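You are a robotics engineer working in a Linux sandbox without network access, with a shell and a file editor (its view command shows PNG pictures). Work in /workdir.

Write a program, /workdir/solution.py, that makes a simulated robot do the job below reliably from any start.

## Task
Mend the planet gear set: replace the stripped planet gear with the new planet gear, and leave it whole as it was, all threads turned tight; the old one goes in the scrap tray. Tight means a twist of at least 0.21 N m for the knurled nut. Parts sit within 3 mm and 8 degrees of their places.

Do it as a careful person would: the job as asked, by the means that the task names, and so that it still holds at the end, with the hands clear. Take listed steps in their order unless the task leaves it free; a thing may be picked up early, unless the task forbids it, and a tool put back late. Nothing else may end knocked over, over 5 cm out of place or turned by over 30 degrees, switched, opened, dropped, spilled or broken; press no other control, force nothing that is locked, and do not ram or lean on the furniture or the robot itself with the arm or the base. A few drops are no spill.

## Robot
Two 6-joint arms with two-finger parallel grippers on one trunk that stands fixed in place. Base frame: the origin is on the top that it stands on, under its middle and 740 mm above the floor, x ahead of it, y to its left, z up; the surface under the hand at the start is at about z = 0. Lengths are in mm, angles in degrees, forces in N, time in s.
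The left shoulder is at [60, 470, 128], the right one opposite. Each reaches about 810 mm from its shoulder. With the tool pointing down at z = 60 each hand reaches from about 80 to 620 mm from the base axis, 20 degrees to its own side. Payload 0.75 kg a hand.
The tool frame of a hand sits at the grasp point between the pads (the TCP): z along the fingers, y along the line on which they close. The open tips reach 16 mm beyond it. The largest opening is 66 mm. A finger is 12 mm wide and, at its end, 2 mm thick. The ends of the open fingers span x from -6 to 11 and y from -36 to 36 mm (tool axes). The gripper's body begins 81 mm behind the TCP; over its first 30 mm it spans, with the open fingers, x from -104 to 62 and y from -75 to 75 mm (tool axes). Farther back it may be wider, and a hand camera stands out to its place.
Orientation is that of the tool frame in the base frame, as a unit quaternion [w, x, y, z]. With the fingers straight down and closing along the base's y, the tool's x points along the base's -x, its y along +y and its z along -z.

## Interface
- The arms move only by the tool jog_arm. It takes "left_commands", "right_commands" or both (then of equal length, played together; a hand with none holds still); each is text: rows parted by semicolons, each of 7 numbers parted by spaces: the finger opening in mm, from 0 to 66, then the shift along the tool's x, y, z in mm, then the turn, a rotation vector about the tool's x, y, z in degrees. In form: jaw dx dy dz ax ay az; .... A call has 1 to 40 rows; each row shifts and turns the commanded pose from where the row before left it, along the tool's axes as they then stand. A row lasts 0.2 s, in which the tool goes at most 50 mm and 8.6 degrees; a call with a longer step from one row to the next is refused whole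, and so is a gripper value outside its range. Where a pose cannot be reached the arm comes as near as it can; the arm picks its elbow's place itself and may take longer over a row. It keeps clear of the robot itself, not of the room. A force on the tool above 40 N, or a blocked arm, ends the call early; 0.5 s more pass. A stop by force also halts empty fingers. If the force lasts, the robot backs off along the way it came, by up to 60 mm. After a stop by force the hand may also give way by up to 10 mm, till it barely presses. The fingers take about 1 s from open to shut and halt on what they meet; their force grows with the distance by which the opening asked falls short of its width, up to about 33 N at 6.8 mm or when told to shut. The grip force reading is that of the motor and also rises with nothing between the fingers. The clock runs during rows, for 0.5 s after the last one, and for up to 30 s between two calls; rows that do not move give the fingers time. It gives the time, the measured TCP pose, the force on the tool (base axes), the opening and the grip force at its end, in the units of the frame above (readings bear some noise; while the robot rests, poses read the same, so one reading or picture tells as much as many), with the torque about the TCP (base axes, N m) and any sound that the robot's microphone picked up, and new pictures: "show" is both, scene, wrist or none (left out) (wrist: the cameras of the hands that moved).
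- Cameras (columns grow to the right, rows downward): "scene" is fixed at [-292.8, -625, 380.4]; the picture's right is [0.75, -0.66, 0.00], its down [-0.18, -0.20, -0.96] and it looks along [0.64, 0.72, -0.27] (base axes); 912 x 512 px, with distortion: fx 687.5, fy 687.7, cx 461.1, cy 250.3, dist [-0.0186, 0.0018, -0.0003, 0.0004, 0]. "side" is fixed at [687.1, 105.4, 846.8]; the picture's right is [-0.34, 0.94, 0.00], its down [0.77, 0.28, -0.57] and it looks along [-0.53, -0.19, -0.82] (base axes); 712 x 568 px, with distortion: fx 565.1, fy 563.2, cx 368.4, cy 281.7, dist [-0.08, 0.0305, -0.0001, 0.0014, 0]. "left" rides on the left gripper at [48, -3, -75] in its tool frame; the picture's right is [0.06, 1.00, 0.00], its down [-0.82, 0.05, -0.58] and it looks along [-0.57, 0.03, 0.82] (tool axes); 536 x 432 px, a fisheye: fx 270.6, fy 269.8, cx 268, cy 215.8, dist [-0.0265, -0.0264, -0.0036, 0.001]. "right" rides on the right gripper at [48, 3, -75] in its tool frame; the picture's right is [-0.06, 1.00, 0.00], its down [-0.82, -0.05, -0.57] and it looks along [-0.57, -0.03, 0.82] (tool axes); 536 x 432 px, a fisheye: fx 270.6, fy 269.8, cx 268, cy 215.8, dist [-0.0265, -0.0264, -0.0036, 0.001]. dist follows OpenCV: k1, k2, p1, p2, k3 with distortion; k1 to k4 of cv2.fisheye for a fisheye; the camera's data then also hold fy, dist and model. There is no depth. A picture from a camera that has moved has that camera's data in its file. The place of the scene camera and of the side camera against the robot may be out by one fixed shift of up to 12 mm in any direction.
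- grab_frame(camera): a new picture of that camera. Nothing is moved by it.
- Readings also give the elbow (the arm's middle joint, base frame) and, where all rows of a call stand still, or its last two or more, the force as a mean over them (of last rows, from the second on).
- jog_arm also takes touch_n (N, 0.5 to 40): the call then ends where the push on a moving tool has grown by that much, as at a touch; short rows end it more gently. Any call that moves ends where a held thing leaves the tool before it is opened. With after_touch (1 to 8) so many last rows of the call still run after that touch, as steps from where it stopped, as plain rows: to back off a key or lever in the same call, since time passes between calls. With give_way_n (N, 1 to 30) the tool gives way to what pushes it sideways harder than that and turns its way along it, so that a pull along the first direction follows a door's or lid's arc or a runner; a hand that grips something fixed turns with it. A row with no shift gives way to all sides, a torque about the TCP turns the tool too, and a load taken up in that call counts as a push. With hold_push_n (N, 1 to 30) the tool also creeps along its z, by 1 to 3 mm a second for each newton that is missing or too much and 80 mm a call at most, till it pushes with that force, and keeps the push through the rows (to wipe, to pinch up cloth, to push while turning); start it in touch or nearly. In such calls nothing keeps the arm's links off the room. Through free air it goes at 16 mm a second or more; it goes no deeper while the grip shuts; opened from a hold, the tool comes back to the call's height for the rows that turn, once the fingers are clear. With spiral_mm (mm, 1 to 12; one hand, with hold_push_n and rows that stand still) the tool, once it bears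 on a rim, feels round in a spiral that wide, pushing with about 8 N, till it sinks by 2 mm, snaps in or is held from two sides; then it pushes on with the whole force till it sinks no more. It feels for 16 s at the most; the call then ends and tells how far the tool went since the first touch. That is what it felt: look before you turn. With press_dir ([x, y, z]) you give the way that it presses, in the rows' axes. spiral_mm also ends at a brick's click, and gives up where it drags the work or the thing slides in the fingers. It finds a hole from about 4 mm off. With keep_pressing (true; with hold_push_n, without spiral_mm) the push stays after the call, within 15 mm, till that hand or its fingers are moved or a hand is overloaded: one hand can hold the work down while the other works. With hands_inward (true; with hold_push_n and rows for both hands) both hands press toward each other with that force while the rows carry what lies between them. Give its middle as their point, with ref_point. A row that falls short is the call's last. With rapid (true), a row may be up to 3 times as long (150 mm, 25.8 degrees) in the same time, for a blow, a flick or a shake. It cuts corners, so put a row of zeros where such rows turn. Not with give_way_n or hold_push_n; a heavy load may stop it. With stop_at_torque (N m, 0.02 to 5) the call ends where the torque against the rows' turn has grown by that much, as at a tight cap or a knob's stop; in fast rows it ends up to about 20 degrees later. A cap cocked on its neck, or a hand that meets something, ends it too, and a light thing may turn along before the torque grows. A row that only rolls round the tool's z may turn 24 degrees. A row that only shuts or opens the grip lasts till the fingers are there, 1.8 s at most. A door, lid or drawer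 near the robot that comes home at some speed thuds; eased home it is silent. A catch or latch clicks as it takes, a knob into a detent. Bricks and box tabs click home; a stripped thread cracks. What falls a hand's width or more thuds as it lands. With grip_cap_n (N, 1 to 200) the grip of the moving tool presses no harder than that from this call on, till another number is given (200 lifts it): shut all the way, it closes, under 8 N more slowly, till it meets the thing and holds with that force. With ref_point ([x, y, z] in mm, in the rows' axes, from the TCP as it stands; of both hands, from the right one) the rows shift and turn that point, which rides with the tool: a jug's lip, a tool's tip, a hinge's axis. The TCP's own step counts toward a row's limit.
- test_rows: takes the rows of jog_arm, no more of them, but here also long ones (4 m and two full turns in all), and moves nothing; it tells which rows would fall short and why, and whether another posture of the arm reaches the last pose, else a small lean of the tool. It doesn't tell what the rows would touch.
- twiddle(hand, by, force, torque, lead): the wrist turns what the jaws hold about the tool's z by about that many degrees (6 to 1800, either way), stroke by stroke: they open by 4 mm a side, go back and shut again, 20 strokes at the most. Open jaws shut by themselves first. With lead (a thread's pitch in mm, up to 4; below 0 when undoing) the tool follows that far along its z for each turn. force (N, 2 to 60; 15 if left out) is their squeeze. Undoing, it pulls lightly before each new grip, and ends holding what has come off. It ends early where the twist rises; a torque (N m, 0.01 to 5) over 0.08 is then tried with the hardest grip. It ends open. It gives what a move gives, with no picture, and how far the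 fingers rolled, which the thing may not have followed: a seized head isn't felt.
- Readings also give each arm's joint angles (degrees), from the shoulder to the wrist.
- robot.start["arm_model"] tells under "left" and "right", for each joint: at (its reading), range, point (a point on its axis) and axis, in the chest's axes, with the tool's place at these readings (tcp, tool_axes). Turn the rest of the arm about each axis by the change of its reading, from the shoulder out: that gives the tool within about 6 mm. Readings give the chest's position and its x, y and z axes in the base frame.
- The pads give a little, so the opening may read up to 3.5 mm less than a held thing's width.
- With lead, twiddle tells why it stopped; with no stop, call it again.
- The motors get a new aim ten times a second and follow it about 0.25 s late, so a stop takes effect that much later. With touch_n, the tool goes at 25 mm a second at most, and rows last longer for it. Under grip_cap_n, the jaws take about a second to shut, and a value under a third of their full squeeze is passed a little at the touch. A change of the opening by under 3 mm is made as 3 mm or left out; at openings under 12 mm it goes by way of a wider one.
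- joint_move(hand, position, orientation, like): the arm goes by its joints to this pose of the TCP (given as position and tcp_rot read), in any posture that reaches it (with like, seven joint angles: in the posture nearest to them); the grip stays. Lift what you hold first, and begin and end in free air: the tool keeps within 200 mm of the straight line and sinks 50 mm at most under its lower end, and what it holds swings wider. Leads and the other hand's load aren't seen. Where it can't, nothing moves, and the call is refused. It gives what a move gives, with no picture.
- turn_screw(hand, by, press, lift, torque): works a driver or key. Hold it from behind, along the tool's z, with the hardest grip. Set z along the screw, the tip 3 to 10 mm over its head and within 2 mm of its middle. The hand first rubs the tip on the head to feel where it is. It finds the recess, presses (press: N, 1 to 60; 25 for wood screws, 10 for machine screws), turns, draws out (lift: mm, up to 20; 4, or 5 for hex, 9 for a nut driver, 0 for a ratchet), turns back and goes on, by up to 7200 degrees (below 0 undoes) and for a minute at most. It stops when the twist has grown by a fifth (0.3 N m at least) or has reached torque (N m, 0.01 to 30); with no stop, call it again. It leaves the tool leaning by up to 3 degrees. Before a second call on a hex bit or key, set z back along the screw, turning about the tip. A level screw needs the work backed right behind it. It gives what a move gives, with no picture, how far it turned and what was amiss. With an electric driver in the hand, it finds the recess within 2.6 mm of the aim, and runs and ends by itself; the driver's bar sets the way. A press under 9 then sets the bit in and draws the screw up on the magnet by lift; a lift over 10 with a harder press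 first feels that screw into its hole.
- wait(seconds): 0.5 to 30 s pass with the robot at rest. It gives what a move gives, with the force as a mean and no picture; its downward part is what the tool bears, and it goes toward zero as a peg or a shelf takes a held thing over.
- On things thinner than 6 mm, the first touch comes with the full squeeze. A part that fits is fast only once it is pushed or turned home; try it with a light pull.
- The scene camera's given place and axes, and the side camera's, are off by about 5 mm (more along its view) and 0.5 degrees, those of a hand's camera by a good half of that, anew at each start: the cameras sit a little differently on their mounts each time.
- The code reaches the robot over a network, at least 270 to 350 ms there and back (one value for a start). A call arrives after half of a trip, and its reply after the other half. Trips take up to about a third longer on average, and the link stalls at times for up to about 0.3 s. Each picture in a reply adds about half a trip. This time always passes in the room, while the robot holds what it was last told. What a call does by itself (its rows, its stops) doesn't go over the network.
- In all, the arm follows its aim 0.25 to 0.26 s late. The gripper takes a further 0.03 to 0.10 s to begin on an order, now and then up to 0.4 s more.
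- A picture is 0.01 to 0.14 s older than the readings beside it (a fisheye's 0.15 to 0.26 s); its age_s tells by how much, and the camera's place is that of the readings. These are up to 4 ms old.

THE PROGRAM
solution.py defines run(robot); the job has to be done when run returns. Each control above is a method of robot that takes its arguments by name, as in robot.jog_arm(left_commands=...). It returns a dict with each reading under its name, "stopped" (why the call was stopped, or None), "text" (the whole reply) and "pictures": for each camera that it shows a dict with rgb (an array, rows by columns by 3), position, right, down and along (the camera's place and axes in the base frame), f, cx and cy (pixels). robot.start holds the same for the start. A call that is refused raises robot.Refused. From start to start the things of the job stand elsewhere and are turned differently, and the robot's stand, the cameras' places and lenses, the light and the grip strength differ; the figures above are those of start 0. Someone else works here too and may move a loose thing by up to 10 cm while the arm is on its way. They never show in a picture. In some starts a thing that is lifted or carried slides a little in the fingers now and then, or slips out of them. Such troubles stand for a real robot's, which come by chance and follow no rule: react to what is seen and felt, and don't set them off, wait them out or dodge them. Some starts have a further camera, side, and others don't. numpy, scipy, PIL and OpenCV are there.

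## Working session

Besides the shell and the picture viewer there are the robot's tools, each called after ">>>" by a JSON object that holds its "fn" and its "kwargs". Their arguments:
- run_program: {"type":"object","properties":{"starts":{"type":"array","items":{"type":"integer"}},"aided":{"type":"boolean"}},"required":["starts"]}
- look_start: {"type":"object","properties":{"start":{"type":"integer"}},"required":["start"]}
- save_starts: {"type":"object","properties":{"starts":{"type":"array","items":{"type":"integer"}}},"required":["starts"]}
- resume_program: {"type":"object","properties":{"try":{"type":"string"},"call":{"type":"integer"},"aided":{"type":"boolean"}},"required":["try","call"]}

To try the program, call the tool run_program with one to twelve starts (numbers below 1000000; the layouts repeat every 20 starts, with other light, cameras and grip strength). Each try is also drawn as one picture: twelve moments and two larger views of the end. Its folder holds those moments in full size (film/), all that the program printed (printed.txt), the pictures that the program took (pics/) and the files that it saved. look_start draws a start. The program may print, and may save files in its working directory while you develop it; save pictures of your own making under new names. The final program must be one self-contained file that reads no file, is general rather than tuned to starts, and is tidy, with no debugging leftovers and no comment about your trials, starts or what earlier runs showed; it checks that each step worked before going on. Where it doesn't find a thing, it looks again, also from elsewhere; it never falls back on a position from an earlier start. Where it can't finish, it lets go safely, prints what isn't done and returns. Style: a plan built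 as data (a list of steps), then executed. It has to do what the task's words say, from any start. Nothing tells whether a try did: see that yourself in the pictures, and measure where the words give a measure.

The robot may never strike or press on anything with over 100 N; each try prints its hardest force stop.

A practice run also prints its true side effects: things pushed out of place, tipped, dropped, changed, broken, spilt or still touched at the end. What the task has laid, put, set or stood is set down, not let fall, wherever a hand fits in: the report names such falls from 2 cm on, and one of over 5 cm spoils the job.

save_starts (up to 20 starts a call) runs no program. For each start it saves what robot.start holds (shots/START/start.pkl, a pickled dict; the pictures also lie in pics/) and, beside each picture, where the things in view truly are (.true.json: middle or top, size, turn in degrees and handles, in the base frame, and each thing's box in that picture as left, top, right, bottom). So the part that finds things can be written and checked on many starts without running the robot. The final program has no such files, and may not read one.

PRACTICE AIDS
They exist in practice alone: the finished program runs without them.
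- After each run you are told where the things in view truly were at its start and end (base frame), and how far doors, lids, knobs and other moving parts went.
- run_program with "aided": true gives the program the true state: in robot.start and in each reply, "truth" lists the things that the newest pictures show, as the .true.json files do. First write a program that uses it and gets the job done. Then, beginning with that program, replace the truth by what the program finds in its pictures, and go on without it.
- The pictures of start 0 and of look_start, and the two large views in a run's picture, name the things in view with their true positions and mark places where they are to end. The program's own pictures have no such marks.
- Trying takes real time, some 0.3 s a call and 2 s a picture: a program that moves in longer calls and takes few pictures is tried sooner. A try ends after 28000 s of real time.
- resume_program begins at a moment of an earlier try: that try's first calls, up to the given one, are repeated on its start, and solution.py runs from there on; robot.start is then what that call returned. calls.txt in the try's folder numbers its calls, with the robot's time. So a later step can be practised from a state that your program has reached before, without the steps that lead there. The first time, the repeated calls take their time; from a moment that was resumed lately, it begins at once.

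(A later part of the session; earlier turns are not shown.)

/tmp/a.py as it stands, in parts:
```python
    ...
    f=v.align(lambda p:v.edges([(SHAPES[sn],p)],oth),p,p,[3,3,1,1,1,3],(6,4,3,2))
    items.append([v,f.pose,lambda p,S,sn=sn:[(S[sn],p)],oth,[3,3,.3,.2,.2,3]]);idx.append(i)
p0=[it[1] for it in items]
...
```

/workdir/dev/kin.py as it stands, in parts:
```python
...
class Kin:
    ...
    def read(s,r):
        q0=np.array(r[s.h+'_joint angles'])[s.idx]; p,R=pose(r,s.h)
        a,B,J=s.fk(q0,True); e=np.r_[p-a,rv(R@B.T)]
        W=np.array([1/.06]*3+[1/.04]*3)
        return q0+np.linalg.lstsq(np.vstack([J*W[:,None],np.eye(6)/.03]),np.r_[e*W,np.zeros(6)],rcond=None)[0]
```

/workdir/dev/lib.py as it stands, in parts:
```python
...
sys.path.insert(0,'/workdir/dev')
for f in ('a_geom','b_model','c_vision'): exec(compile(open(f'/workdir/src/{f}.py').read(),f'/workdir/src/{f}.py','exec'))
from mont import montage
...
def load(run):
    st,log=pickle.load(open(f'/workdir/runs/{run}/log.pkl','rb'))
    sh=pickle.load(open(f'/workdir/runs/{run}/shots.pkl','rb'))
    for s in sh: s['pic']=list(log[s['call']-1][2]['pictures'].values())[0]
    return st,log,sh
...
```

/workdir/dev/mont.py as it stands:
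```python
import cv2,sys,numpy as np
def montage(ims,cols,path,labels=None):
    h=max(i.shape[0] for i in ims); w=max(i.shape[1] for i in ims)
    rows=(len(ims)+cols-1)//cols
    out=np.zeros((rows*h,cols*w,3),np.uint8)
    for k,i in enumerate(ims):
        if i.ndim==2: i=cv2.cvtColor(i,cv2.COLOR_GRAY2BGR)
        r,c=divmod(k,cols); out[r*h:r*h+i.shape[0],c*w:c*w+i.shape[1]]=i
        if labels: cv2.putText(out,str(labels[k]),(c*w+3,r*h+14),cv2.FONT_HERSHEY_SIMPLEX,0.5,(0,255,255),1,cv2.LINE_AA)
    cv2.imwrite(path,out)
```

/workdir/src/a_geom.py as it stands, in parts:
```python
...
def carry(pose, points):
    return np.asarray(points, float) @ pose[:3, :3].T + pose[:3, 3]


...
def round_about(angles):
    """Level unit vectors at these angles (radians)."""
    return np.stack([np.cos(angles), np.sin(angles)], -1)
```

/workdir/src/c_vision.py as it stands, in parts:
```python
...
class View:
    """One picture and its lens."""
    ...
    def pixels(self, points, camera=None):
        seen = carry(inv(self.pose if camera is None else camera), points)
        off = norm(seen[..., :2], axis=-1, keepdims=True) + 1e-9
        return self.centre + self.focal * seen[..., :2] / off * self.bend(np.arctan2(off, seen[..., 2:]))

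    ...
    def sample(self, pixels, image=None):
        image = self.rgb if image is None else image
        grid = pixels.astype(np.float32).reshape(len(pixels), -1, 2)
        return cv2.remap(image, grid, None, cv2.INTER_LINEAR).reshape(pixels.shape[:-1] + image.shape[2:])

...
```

View /workdir/v/a.png

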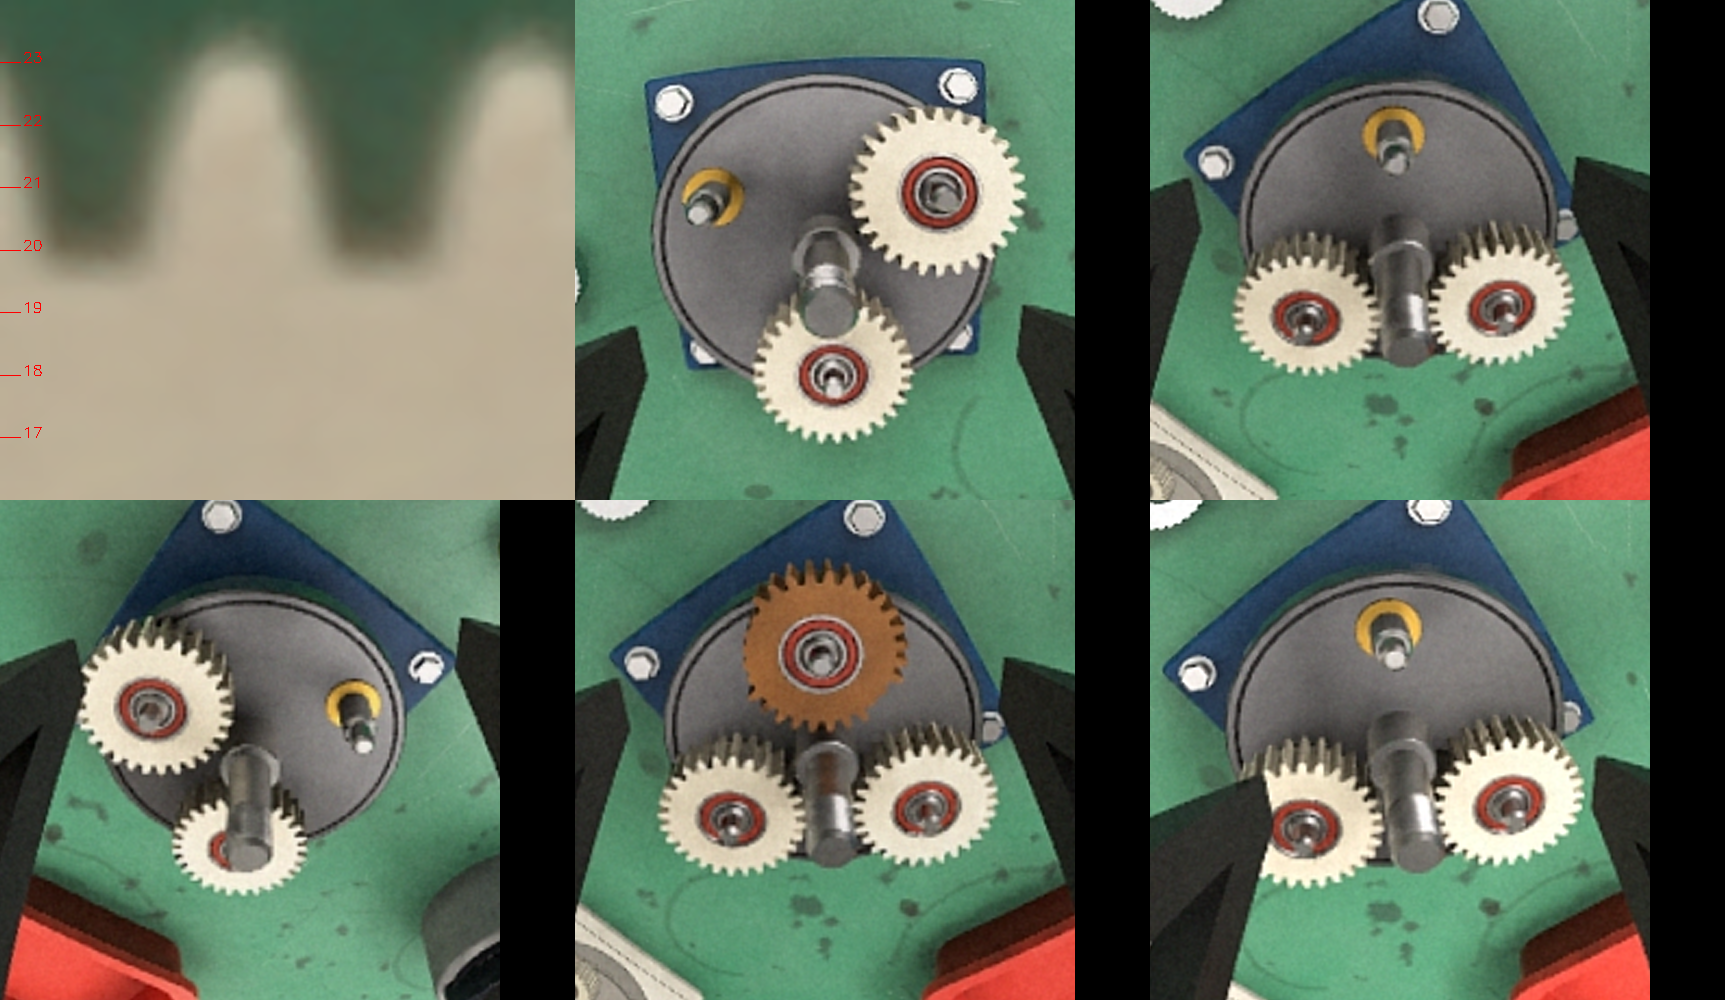

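```bash
cd /workdir && sed -i "s/for f in ('a_geom','b_model','c_vision')/for f in ('a_geom','b_model','c_vision','d_arm')/" dev/lib.py && sed -i 's/\[3,3,.3,.2,.2,3\]/[3,3,.3 if "gear" in n else .02,.2,.2,3]/' /tmp/a.py && python /tmp/a.py
```

```text
3 0.3490140846580516 0.8239238927011853
2.5 0.24491341083131601 0.8604243018634181
2 0.23015306484862208 0.8647840873956508
2 0.2252332025693704 0.8646101555258008
2 0.22224333856041767 0.8631611474481125
2 0.22159991915472688 0.8628147690406303
{'plate': (55.73, 0.05), 'platez': (8.38, 0.16), 'bolt': (45.99, 0.04), 'washer': (6.38, 0.03), 'washerz': (9.47, 0.15), 'carz0': (32.32, 0.35), 'car': (48.89, 0.03), 'carz': (44.51, 0.06), 'g1': (46.99, 0.03), 'g0': (45.35, 0.03), 'tip': (22.49, 0.02), 'root': (19.34, 0.02), 'flank': (0.25, 0.0), 'seal': (9.29, 0.02), 'race': (10.86, 0.02), 'inner': (6.93, 0.03), 'eye': (7.85, 0.03), 'armw': (6.08, 0.03), 'armz': (2.98, 0.07), 'hub': (11.97, 0.03), 'hubz': (12.0, 0.1), 'nut': (14.73, 0.03), 'nutb': (6.24, 0.03), 'shim': (8.16, 0.09), 'shimz': (46.37, 0.41), 'nutz0': (84.17, 0.18), 'collarz': (9.58, 0.45), 'collar0': (0.73, 0.85)}
0  [] [199.93 -30.14  -0.13] [-0.07 -0.14 -0.13 -0.01  0.02  0.04] 0.79 727
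1  [] [199.95 -29.94  -0.19] [-0.05  0.06 -0.19  0.05  0.04 -0.  ] 0.82 707
2  [] [199.93 -29.93  -0.43] [-0.07  0.07 -0.43  0.01  0.06  0.  ] 0.86 544
5  [] [199.04 -31.94   0.63] [-0.96 -1.94  0.63 -0.17  0.01  0.31] 0.73 223
6  [] [199.88 -29.94  -0.25] [-0.12  0.06 -0.25  0.09  0.05  0.03] 0.84 719
7  [] [199.9  -30.23   0.07] [-0.1  -0.23  0.07 -0.08  0.   -0.02] 0.9 737
8  [] [200.31 -30.15  -0.17] [ 0.31 -0.15 -0.17  0.01 -0.4  -0.  ] 0.84 654
9  [] [199.93 -30.09  -0.13] [-0.07 -0.09 -0.13 -0.03  0.03  0.06] 0.87 629
14  [] [199.08 -31.04   0.42] [-0.92 -1.04  0.42 -0.03  0.19  0.69] 0.76 458
15  [] [199.86 -29.97  -0.2 ] [-0.14  0.03 -0.2   0.03 -0.03  0.1 ] 0.85 740
16  [] [199.88 -30.2   -0.02] [-0.12 -0.2  -0.02 -0.09 -0.    0.04] 0.91 755
17  [] [200.3  -30.2    0.02] [ 0.3  -0.2   0.02 -0.03 -0.29  0.08] 0.86 675
18  [] [199.89 -30.07  -0.15] [-0.11 -0.07 -0.15  0.03  0.04  0.1 ] 0.85 634
19  [] [199.96 -30.07  -0.17] [-0.04 -0.07 -0.17 -0.07 -0.12  0.09] 0.82 458
23  [] [198.25 -32.73   1.03] [-1.75 -2.73  1.03  0.14  0.31  0.21] 0.74 257
24  [] [199.86 -29.95  -0.2 ] [-0.14  0.05 -0.2   0.05  0.07  0.05] 0.88 788
25  [] [199.85 -30.26  -0.5 ] [-0.15 -0.26 -0.5  -0.31  0.05  0.15] 0.94 834
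26  [] [200.27 -30.19  -0.14] [ 0.27 -0.19 -0.14  0.02 -0.22 -0.07] 0.88 712
27  [] [199.88 -30.12  -1.04] [-0.12 -0.12 -1.04 -0.1   0.07  0.05] 0.94 813
28  [] [199.49 -29.96  -0.75] [-0.51  0.04 -0.75 -0.38  0.32  0.59] 0.88 591
33  [] [199.89 -29.97  -0.26] [-0.11  0.03 -0.26 -0.02  0.06  0.04] 0.88 686
34  [] [199.83 -30.14  -1.11] [-0.17 -0.14 -1.11 -0.18  0.14  0.11] 0.94 736
35  [] [200.24 -30.09  -0.2 ] [ 0.24 -0.09 -0.2   0.14 -0.28  0.05] 0.89 659
5 nut [] [ 210.21 -136.06    1.24] [-0.11 -0.1   0.25 -0.15  0.36  0.01] 0.95 88
14 collar [] [ 155.01 -136.63    1.25] [-0.09 -0.07  0.29  1.35  0.08 -0.01] 1.0 40
23 retainer [] [ 159.49 -215.64    2.58] [-0.   -0.07  0.12 -0.23 -0.17 -0.04] 0.9 74
32 old gear [] [ 240.01 -280.03    3.47] [ 0.18 -0.19  0.36 -0.74 -0.58 -0.51] 0.91 189
37 new gear [] [ 265.68 -193.85    1.96] [ 0.08 -0.02 -0.08 -0.41 -0.09  0.14] 0.95 198
38 new gear [] [ 265.28 -193.85    1.85] [ 0.09  0.03 -0.12 -0.23 -0.18  0.07] 0.88 182
39 new gear ['new gear'] [ 264.91 -193.38    1.67] [ 0.27  0.24 -0.55 -0.03 -0.28  0.2 ] 0.9 164
40 new gear ['new gear'] [ 265.17 -193.81   11.22] [ 0.27  0.23 -0.53 -0.03 -0.34  0.2 ] 0.9 164
21 retainer ['retainer'] [199.63 -30.18 100.95] [-0.07  0.04  0.03  0.39  0.41  0.12] 0.85 47
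22 retainer ['retainer'] [ 157.39 -215.48   11.  ] [-0.04  0.06  0.09  0.49  0.08  0.07] 0.88 49
3 nut ['nut'] [200.31 -30.09  99.83] [-0.31 -0.22 -0.42 -1.13  0.56  0.07] 0.88 65
4 nut ['nut'] [ 207.43 -137.93   14.98] [ 0.29  0.08 -0.44 -1.05 -0.94  0.79] 0.74 54
12 collar ['collar'] [200.64 -28.97  98.81] [ 0.13  0.07 -0.52 -0.52 -0.55 -0.09] 1.0 17
13 collar ['collar'] [ 156.89 -136.48   12.59] [-0.18 -0.27  0.32 -0.49  0.49 -0.04] 0.96 23
30 old gear ['old gear'] [182.07 -59.78  72.63] [ 0.1   0.21 -0.23  0.08 -0.05  4.35] 0.72 128
31 old gear ['old gear'] [ 238.08 -280.65   15.21] [ 0.02  0.15 -0.09  0.06  0.05  0.21] 0.74 132
52 retainer [] [ 157.62 -214.54    1.74] [-0.01 -0.01  0.17  0.12 -0.3   0.03] 0.93 77
53 retainer [] [ 157.79 -214.21    0.51] [ 0.04 -0.04 -0.01 -0.19 -0.4  -0.06] 0.85 68
86 nut [] [ 213.63 -135.88    1.33] [ 0.33 -0.13  0.47 -0.47 -0.96  0.02] 0.9 83
87 nut [] [ 213.   -136.71    2.3 ] [ 0.85 -0.45  1.14 -1.79 -1.65 -0.06] 0.79 74
90 nut ['nut'] [198.94 -30.36 109.69] [-0.88 -0.06 -0.99  0.34  1.39 -0.88] 0.84 57
91 nut ['nut'] [200.54 -30.14 104.47] [-0.34  0.14 -0.38  1.08  0.6  -0.59] 0.84 61
```

View /workdir/v/a.png

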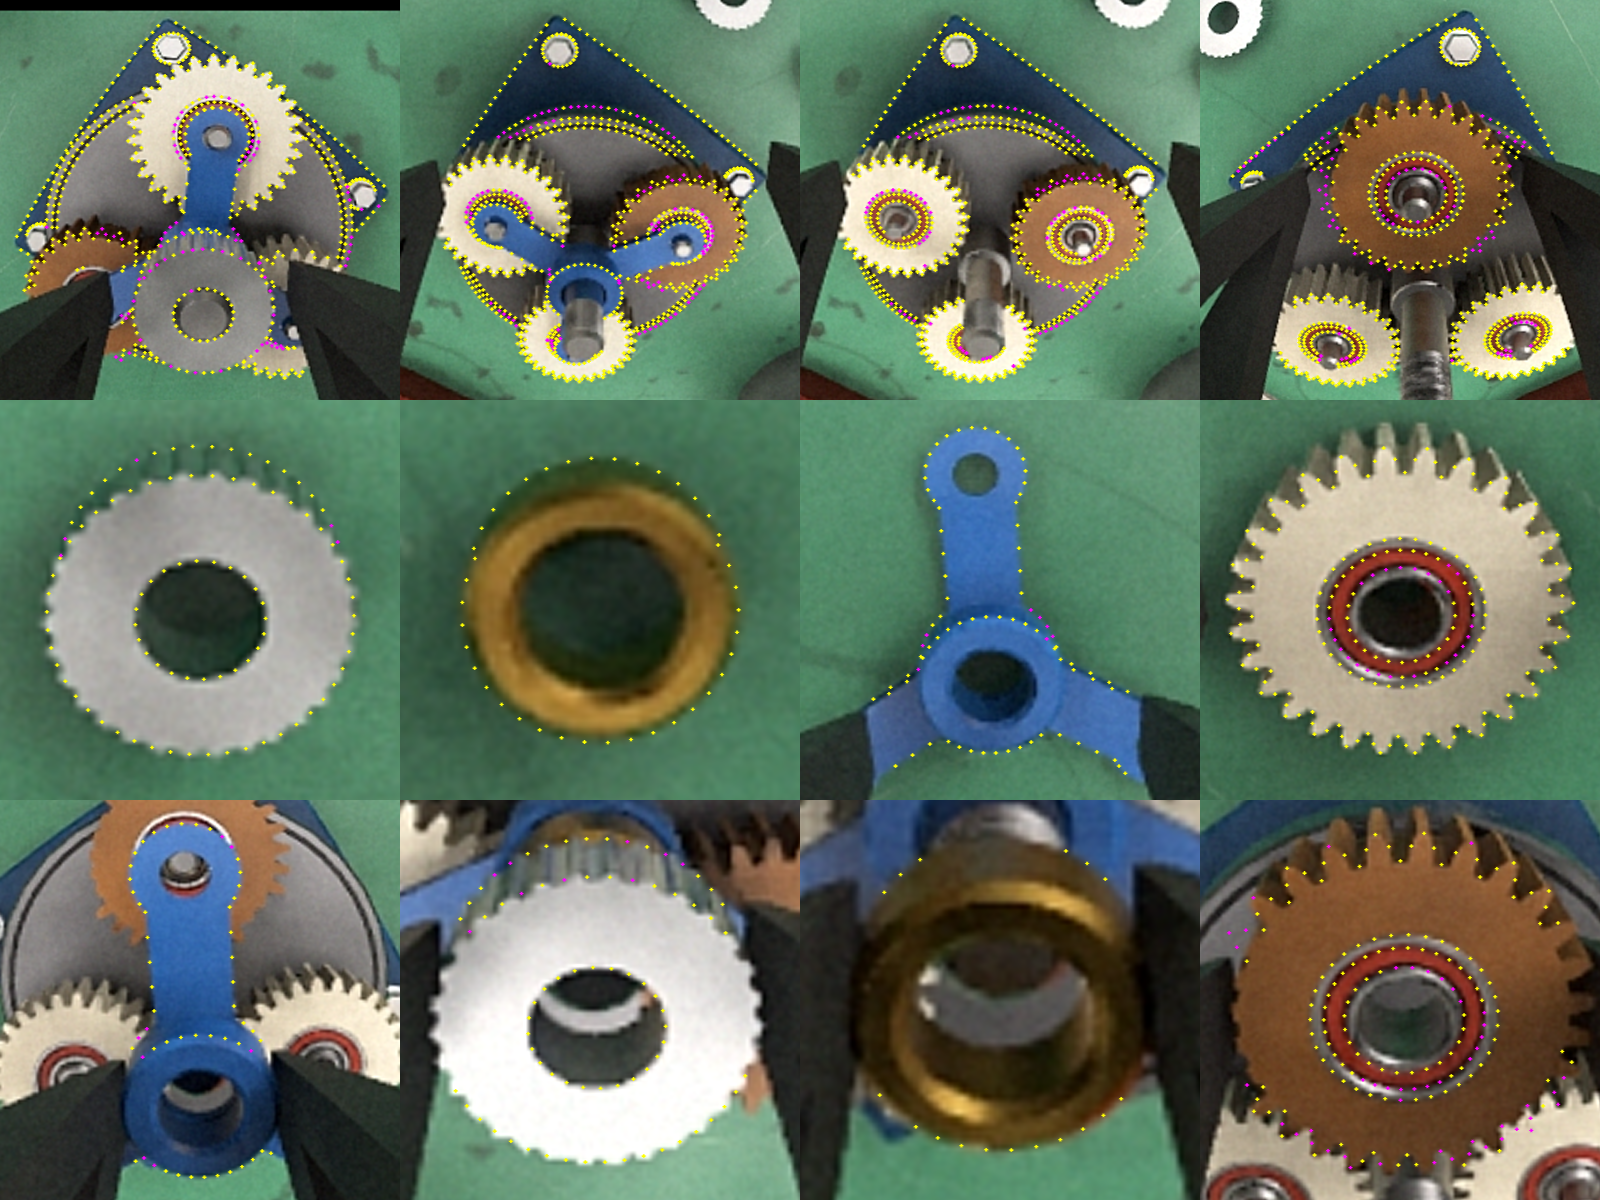

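```bash
cd /workdir && cat > /tmp/a.py <<'E'
exec(open('/workdir/dev/lib.py').read())
import json
rows={}
def lc(c): c=np.array(c,float)+8;return np.log(c[...,[0,2]]/c[...,1:2])
for k in range(20):
    st=pickle.load(open(f'shots/{k}/start.pkl','rb'));line=''
    for cam,pic in st['pictures'].items():
        v=View(pic);T=json.load(open(glob.glob(f'shots/{k}/pics/*{cam}.true.json')[0]))['things']
        r,g,b=v.rgb.transpose(2,0,1);green=(g>1.15*r)&(g>1.05*b)&(g>60)
        bench=np.median(v.rgb[green],0)
        s=f'{cam} {bench.astype(int)} {lc(bench)}'
        for t in T:
            if t['name']=='planet gear' and t['centre'][2]<10 and 'box' in t:
                x0,y0,x1,y1=np.clip(t['box'],0,None);p=v.rgb[y0:y1,x0:x1].reshape(-1,3)
                if len(p)>100:
                    c=np.median(p[p[:,0]>=np.percentile(p[:,0],80)],0)
                    if c[0]>130: s+=f' cream {c.astype(int)} {lc(c)}';rows.setdefault('cream',[]).append(np.r_[lc(c),lc(c)-lc(bench),c[1]/bench[1]])
            if t['name']=='scrap tray' and 'box' in t:
                x0,y0,x1,y1=np.clip(t['box'],0,None);p=v.rgb[y0:y1,x0:x1].reshape(-1,3);p=p[p[:,0]>1.6*p[:,1]+10]
                if len(p)>100: c=np.median(p,0);rows.setdefault('red',[]).append(np.r_[lc(c),lc(c)-lc(bench),c[1]/bench[1]])
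        rows.setdefault('bench '+cam,[]).append(np.r_[lc(bench),bench[1]])
    print(k,list(st['pictures']),st['left_position'],st['right_position'])
for n,r in rows.items(): r=np.array(r);print(n,len(r),'\n',np.percentile(r,[0,10,50,90,100],axis=0).T)
st,log,sh=load('006_start13')
for i,n,rad,z in ((5,'nut',11,11),(2,'nut',11,11),(3,'nut',11,11),(14,'collar',8.7,10),(12,'collar',8.7,10),(10,'collar',8.7,10),(23,'retainer',10,12),(21,'retainer',10,12),(32,'old gear',15,14),(32,'old gear',8,14),(7,'g0',15,14),(25,'g0',8,14),(7,'carrier',40,44),(7,'carrier',54,8)):
    s=sh[i];v=View(s['pic']);v.pose=s['cam'];a=np.linspace(0,6.28,40);c=v.sample(v.pixels(carry(s['poses'][n],np.c_[rad*round_about(a),a*0+z])));print(n,rad,np.median(c,0),np.percentile(lc(c),[15,50,85],axis=0).T.ravel())
E
python /tmp/a.py
```

```text
0 ['scene', 'right', 'left', 'side'] [350.9, 51.7, 244.5] [293.2, -199.3, 272.4]
1 ['scene', 'right', 'left', 'side'] [340.3, 98.0, 245.7] [307.3, -176.1, 247.1]
2 ['scene', 'right', 'left', 'side'] [296.1, 195.0, 290.2] [340.9, -97.4, 245.2]
3 ['scene', 'right', 'left', 'side'] [309.5, 173.2, 246.3] [338.0, -106.3, 245.8]
4 ['scene', 'right', 'left', 'side'] [328.2, 133.2, 246.2] [317.9, -155.8, 246.0]
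5 ['scene', 'right', 'left', 'side'] [272.6, 226.4, 311.4] [348.5, -65.5, 244.0]
6 ['scene', 'right', 'left', 'side'] [307.4, 177.3, 298.9] [325.9, -140.1, 246.5]
7 ['scene', 'right', 'left', 'side'] [351.1, 50.6, 244.3] [348.9, -231.1, 247.0]
8 ['scene', 'right', 'left', 'side'] [289.8, 205.1, 281.2] [347.6, -70.7, 244.1]
9 ['scene', 'right', 'left', 'side'] [314.6, 163.2, 246.4] [347.7, -70.6, 244.0]
10 ['scene', 'right', 'left', 'side'] [338.4, 246.9, 247.6] [288.0, -37.6, 244.7]
11 ['scene', 'right', 'left', 'side'] [340.8, 243.6, 246.8] [343.9, -86.1, 245.0]
12 ['scene', 'right', 'left', 'side'] [290.0, 17.5, 244.9] [299.1, -293.1, 303.3]
13 ['scene', 'right', 'left', 'side'] [338.8, 104.3, 267.6] [309.2, -172.9, 246.9]
14 ['scene', 'right', 'left', 'side'] [273.1, 99.9, 288.1] [318.2, -155.9, 267.1]
15 ['scene', 'right', 'left', 'side'] [350.7, 55.4, 245.2] [306.9, -177.9, 276.0]
16 ['scene', 'right', 'left', 'side'] [315.8, 274.8, 271.5] [289.1, -28.6, 269.4]
17 ['scene', 'right', 'left', 'side'] [267.3, 113.5, 287.4] [339.3, -101.2, 245.0]
18 ['scene', 'right', 'left', 'side'] [348.5, 231.7, 246.8] [344.9, -81.8, 245.0]
19 ['scene', 'right', 'left', 'side'] [397.3, 469.5, 306.0] [283.3, -355.2, 309.4]
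cream 61 
 [[-0.25 -0.01  0.02  0.06  0.1 ]
 [-0.27 -0.14 -0.08 -0.    0.  ]
 [ 0.06  0.42  0.49  0.55  0.58]
 [ 0.    0.13  0.16  0.22  0.26]
 [ 0.99  1.27  1.52  1.67  1.73]]
red 67 
 [[ 0.55  0.76  1.04  1.23  1.29]
 [-0.34 -0.23 -0.13 -0.06  0.06]
 [ 1.05  1.2   1.49  1.73  1.81]
 [-0.01  0.05  0.09  0.14  0.17]
 [ 0.25  0.29  0.41  0.59  0.65]]
bench scene 20 
 [[ -0.55  -0.54  -0.5   -0.43  -0.4 ]
 [ -0.34  -0.3   -0.25  -0.22  -0.18]
 [123.   130.7  146.   166.2  175.  ]]
bench right 20 
 [[ -0.5   -0.49  -0.43  -0.38  -0.3 ]
 [ -0.31  -0.27  -0.22  -0.16  -0.15]
 [139.   148.7  175.5  192.9  205.  ]]
bench left 20 
 [[ -0.53  -0.51  -0.45  -0.41  -0.37]
 [ -0.33  -0.28  -0.24  -0.19  -0.16]
 [143.   156.7  173.5  203.9  222.  ]]
bench side 20 
 [[ -0.71  -0.53  -0.48  -0.41  -0.4 ]
 [ -0.31  -0.29  -0.23  -0.14  -0.08]
 [117.   127.5  152.   171.4  177.  ]]
nut 11 [170.54 168.57 164.42] [ 0.    0.01  0.01 -0.03 -0.02 -0.01]
nut 11 [138.   136.14 132.11] [-0.    0.01  0.02 -0.04 -0.02 -0.02]
nut 11 [250.59 247.42 244.79] [-0.    0.01  0.02 -0.02 -0.01 -0.  ]
collar 8.7 [146.2  110.16  44.56] [ 0.25  0.27  0.29 -0.86 -0.79 -0.75]
collar 8.7 [48.58 31.23  6.88] [ 0.26  0.31  0.36 -1.16 -0.97 -0.89]
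collar 8.7 [58.84 47.68 15.15] [ 0.02  0.26  0.29 -1.11 -0.88 -0.07]
retainer 10 [ 60.85 107.33 172.81] [-0.55 -0.49 -0.46  0.43  0.44  0.46]
retainer 10 [ 29.91  61.38 104.35] [-0.67 -0.61 -0.45  0.41  0.49  0.52]
old gear 15 [157.31 102.55  59.01] [ 0.39  0.4   0.42 -0.52 -0.49 -0.45]
old gear 8 [159.31  66.32  53.89] [ 0.78  0.82  0.87 -0.22 -0.18 -0.16]
g0 15 [240.61 226.   198.09] [-0.01  0.05  0.06 -0.13 -0.13  0.  ]
g0 8 [124.47  57.87  47.37] [ 0.37  0.73  0.81 -0.22 -0.18 -0.09]
carrier 40 [125.41 114.61 116.62] [ 0.    0.05  0.39 -0.3  -0.06  0.01]
carrier 54 [56.96 77.57 97.61] [-0.4  -0.28  0.06 -0.12  0.25  0.31]
```

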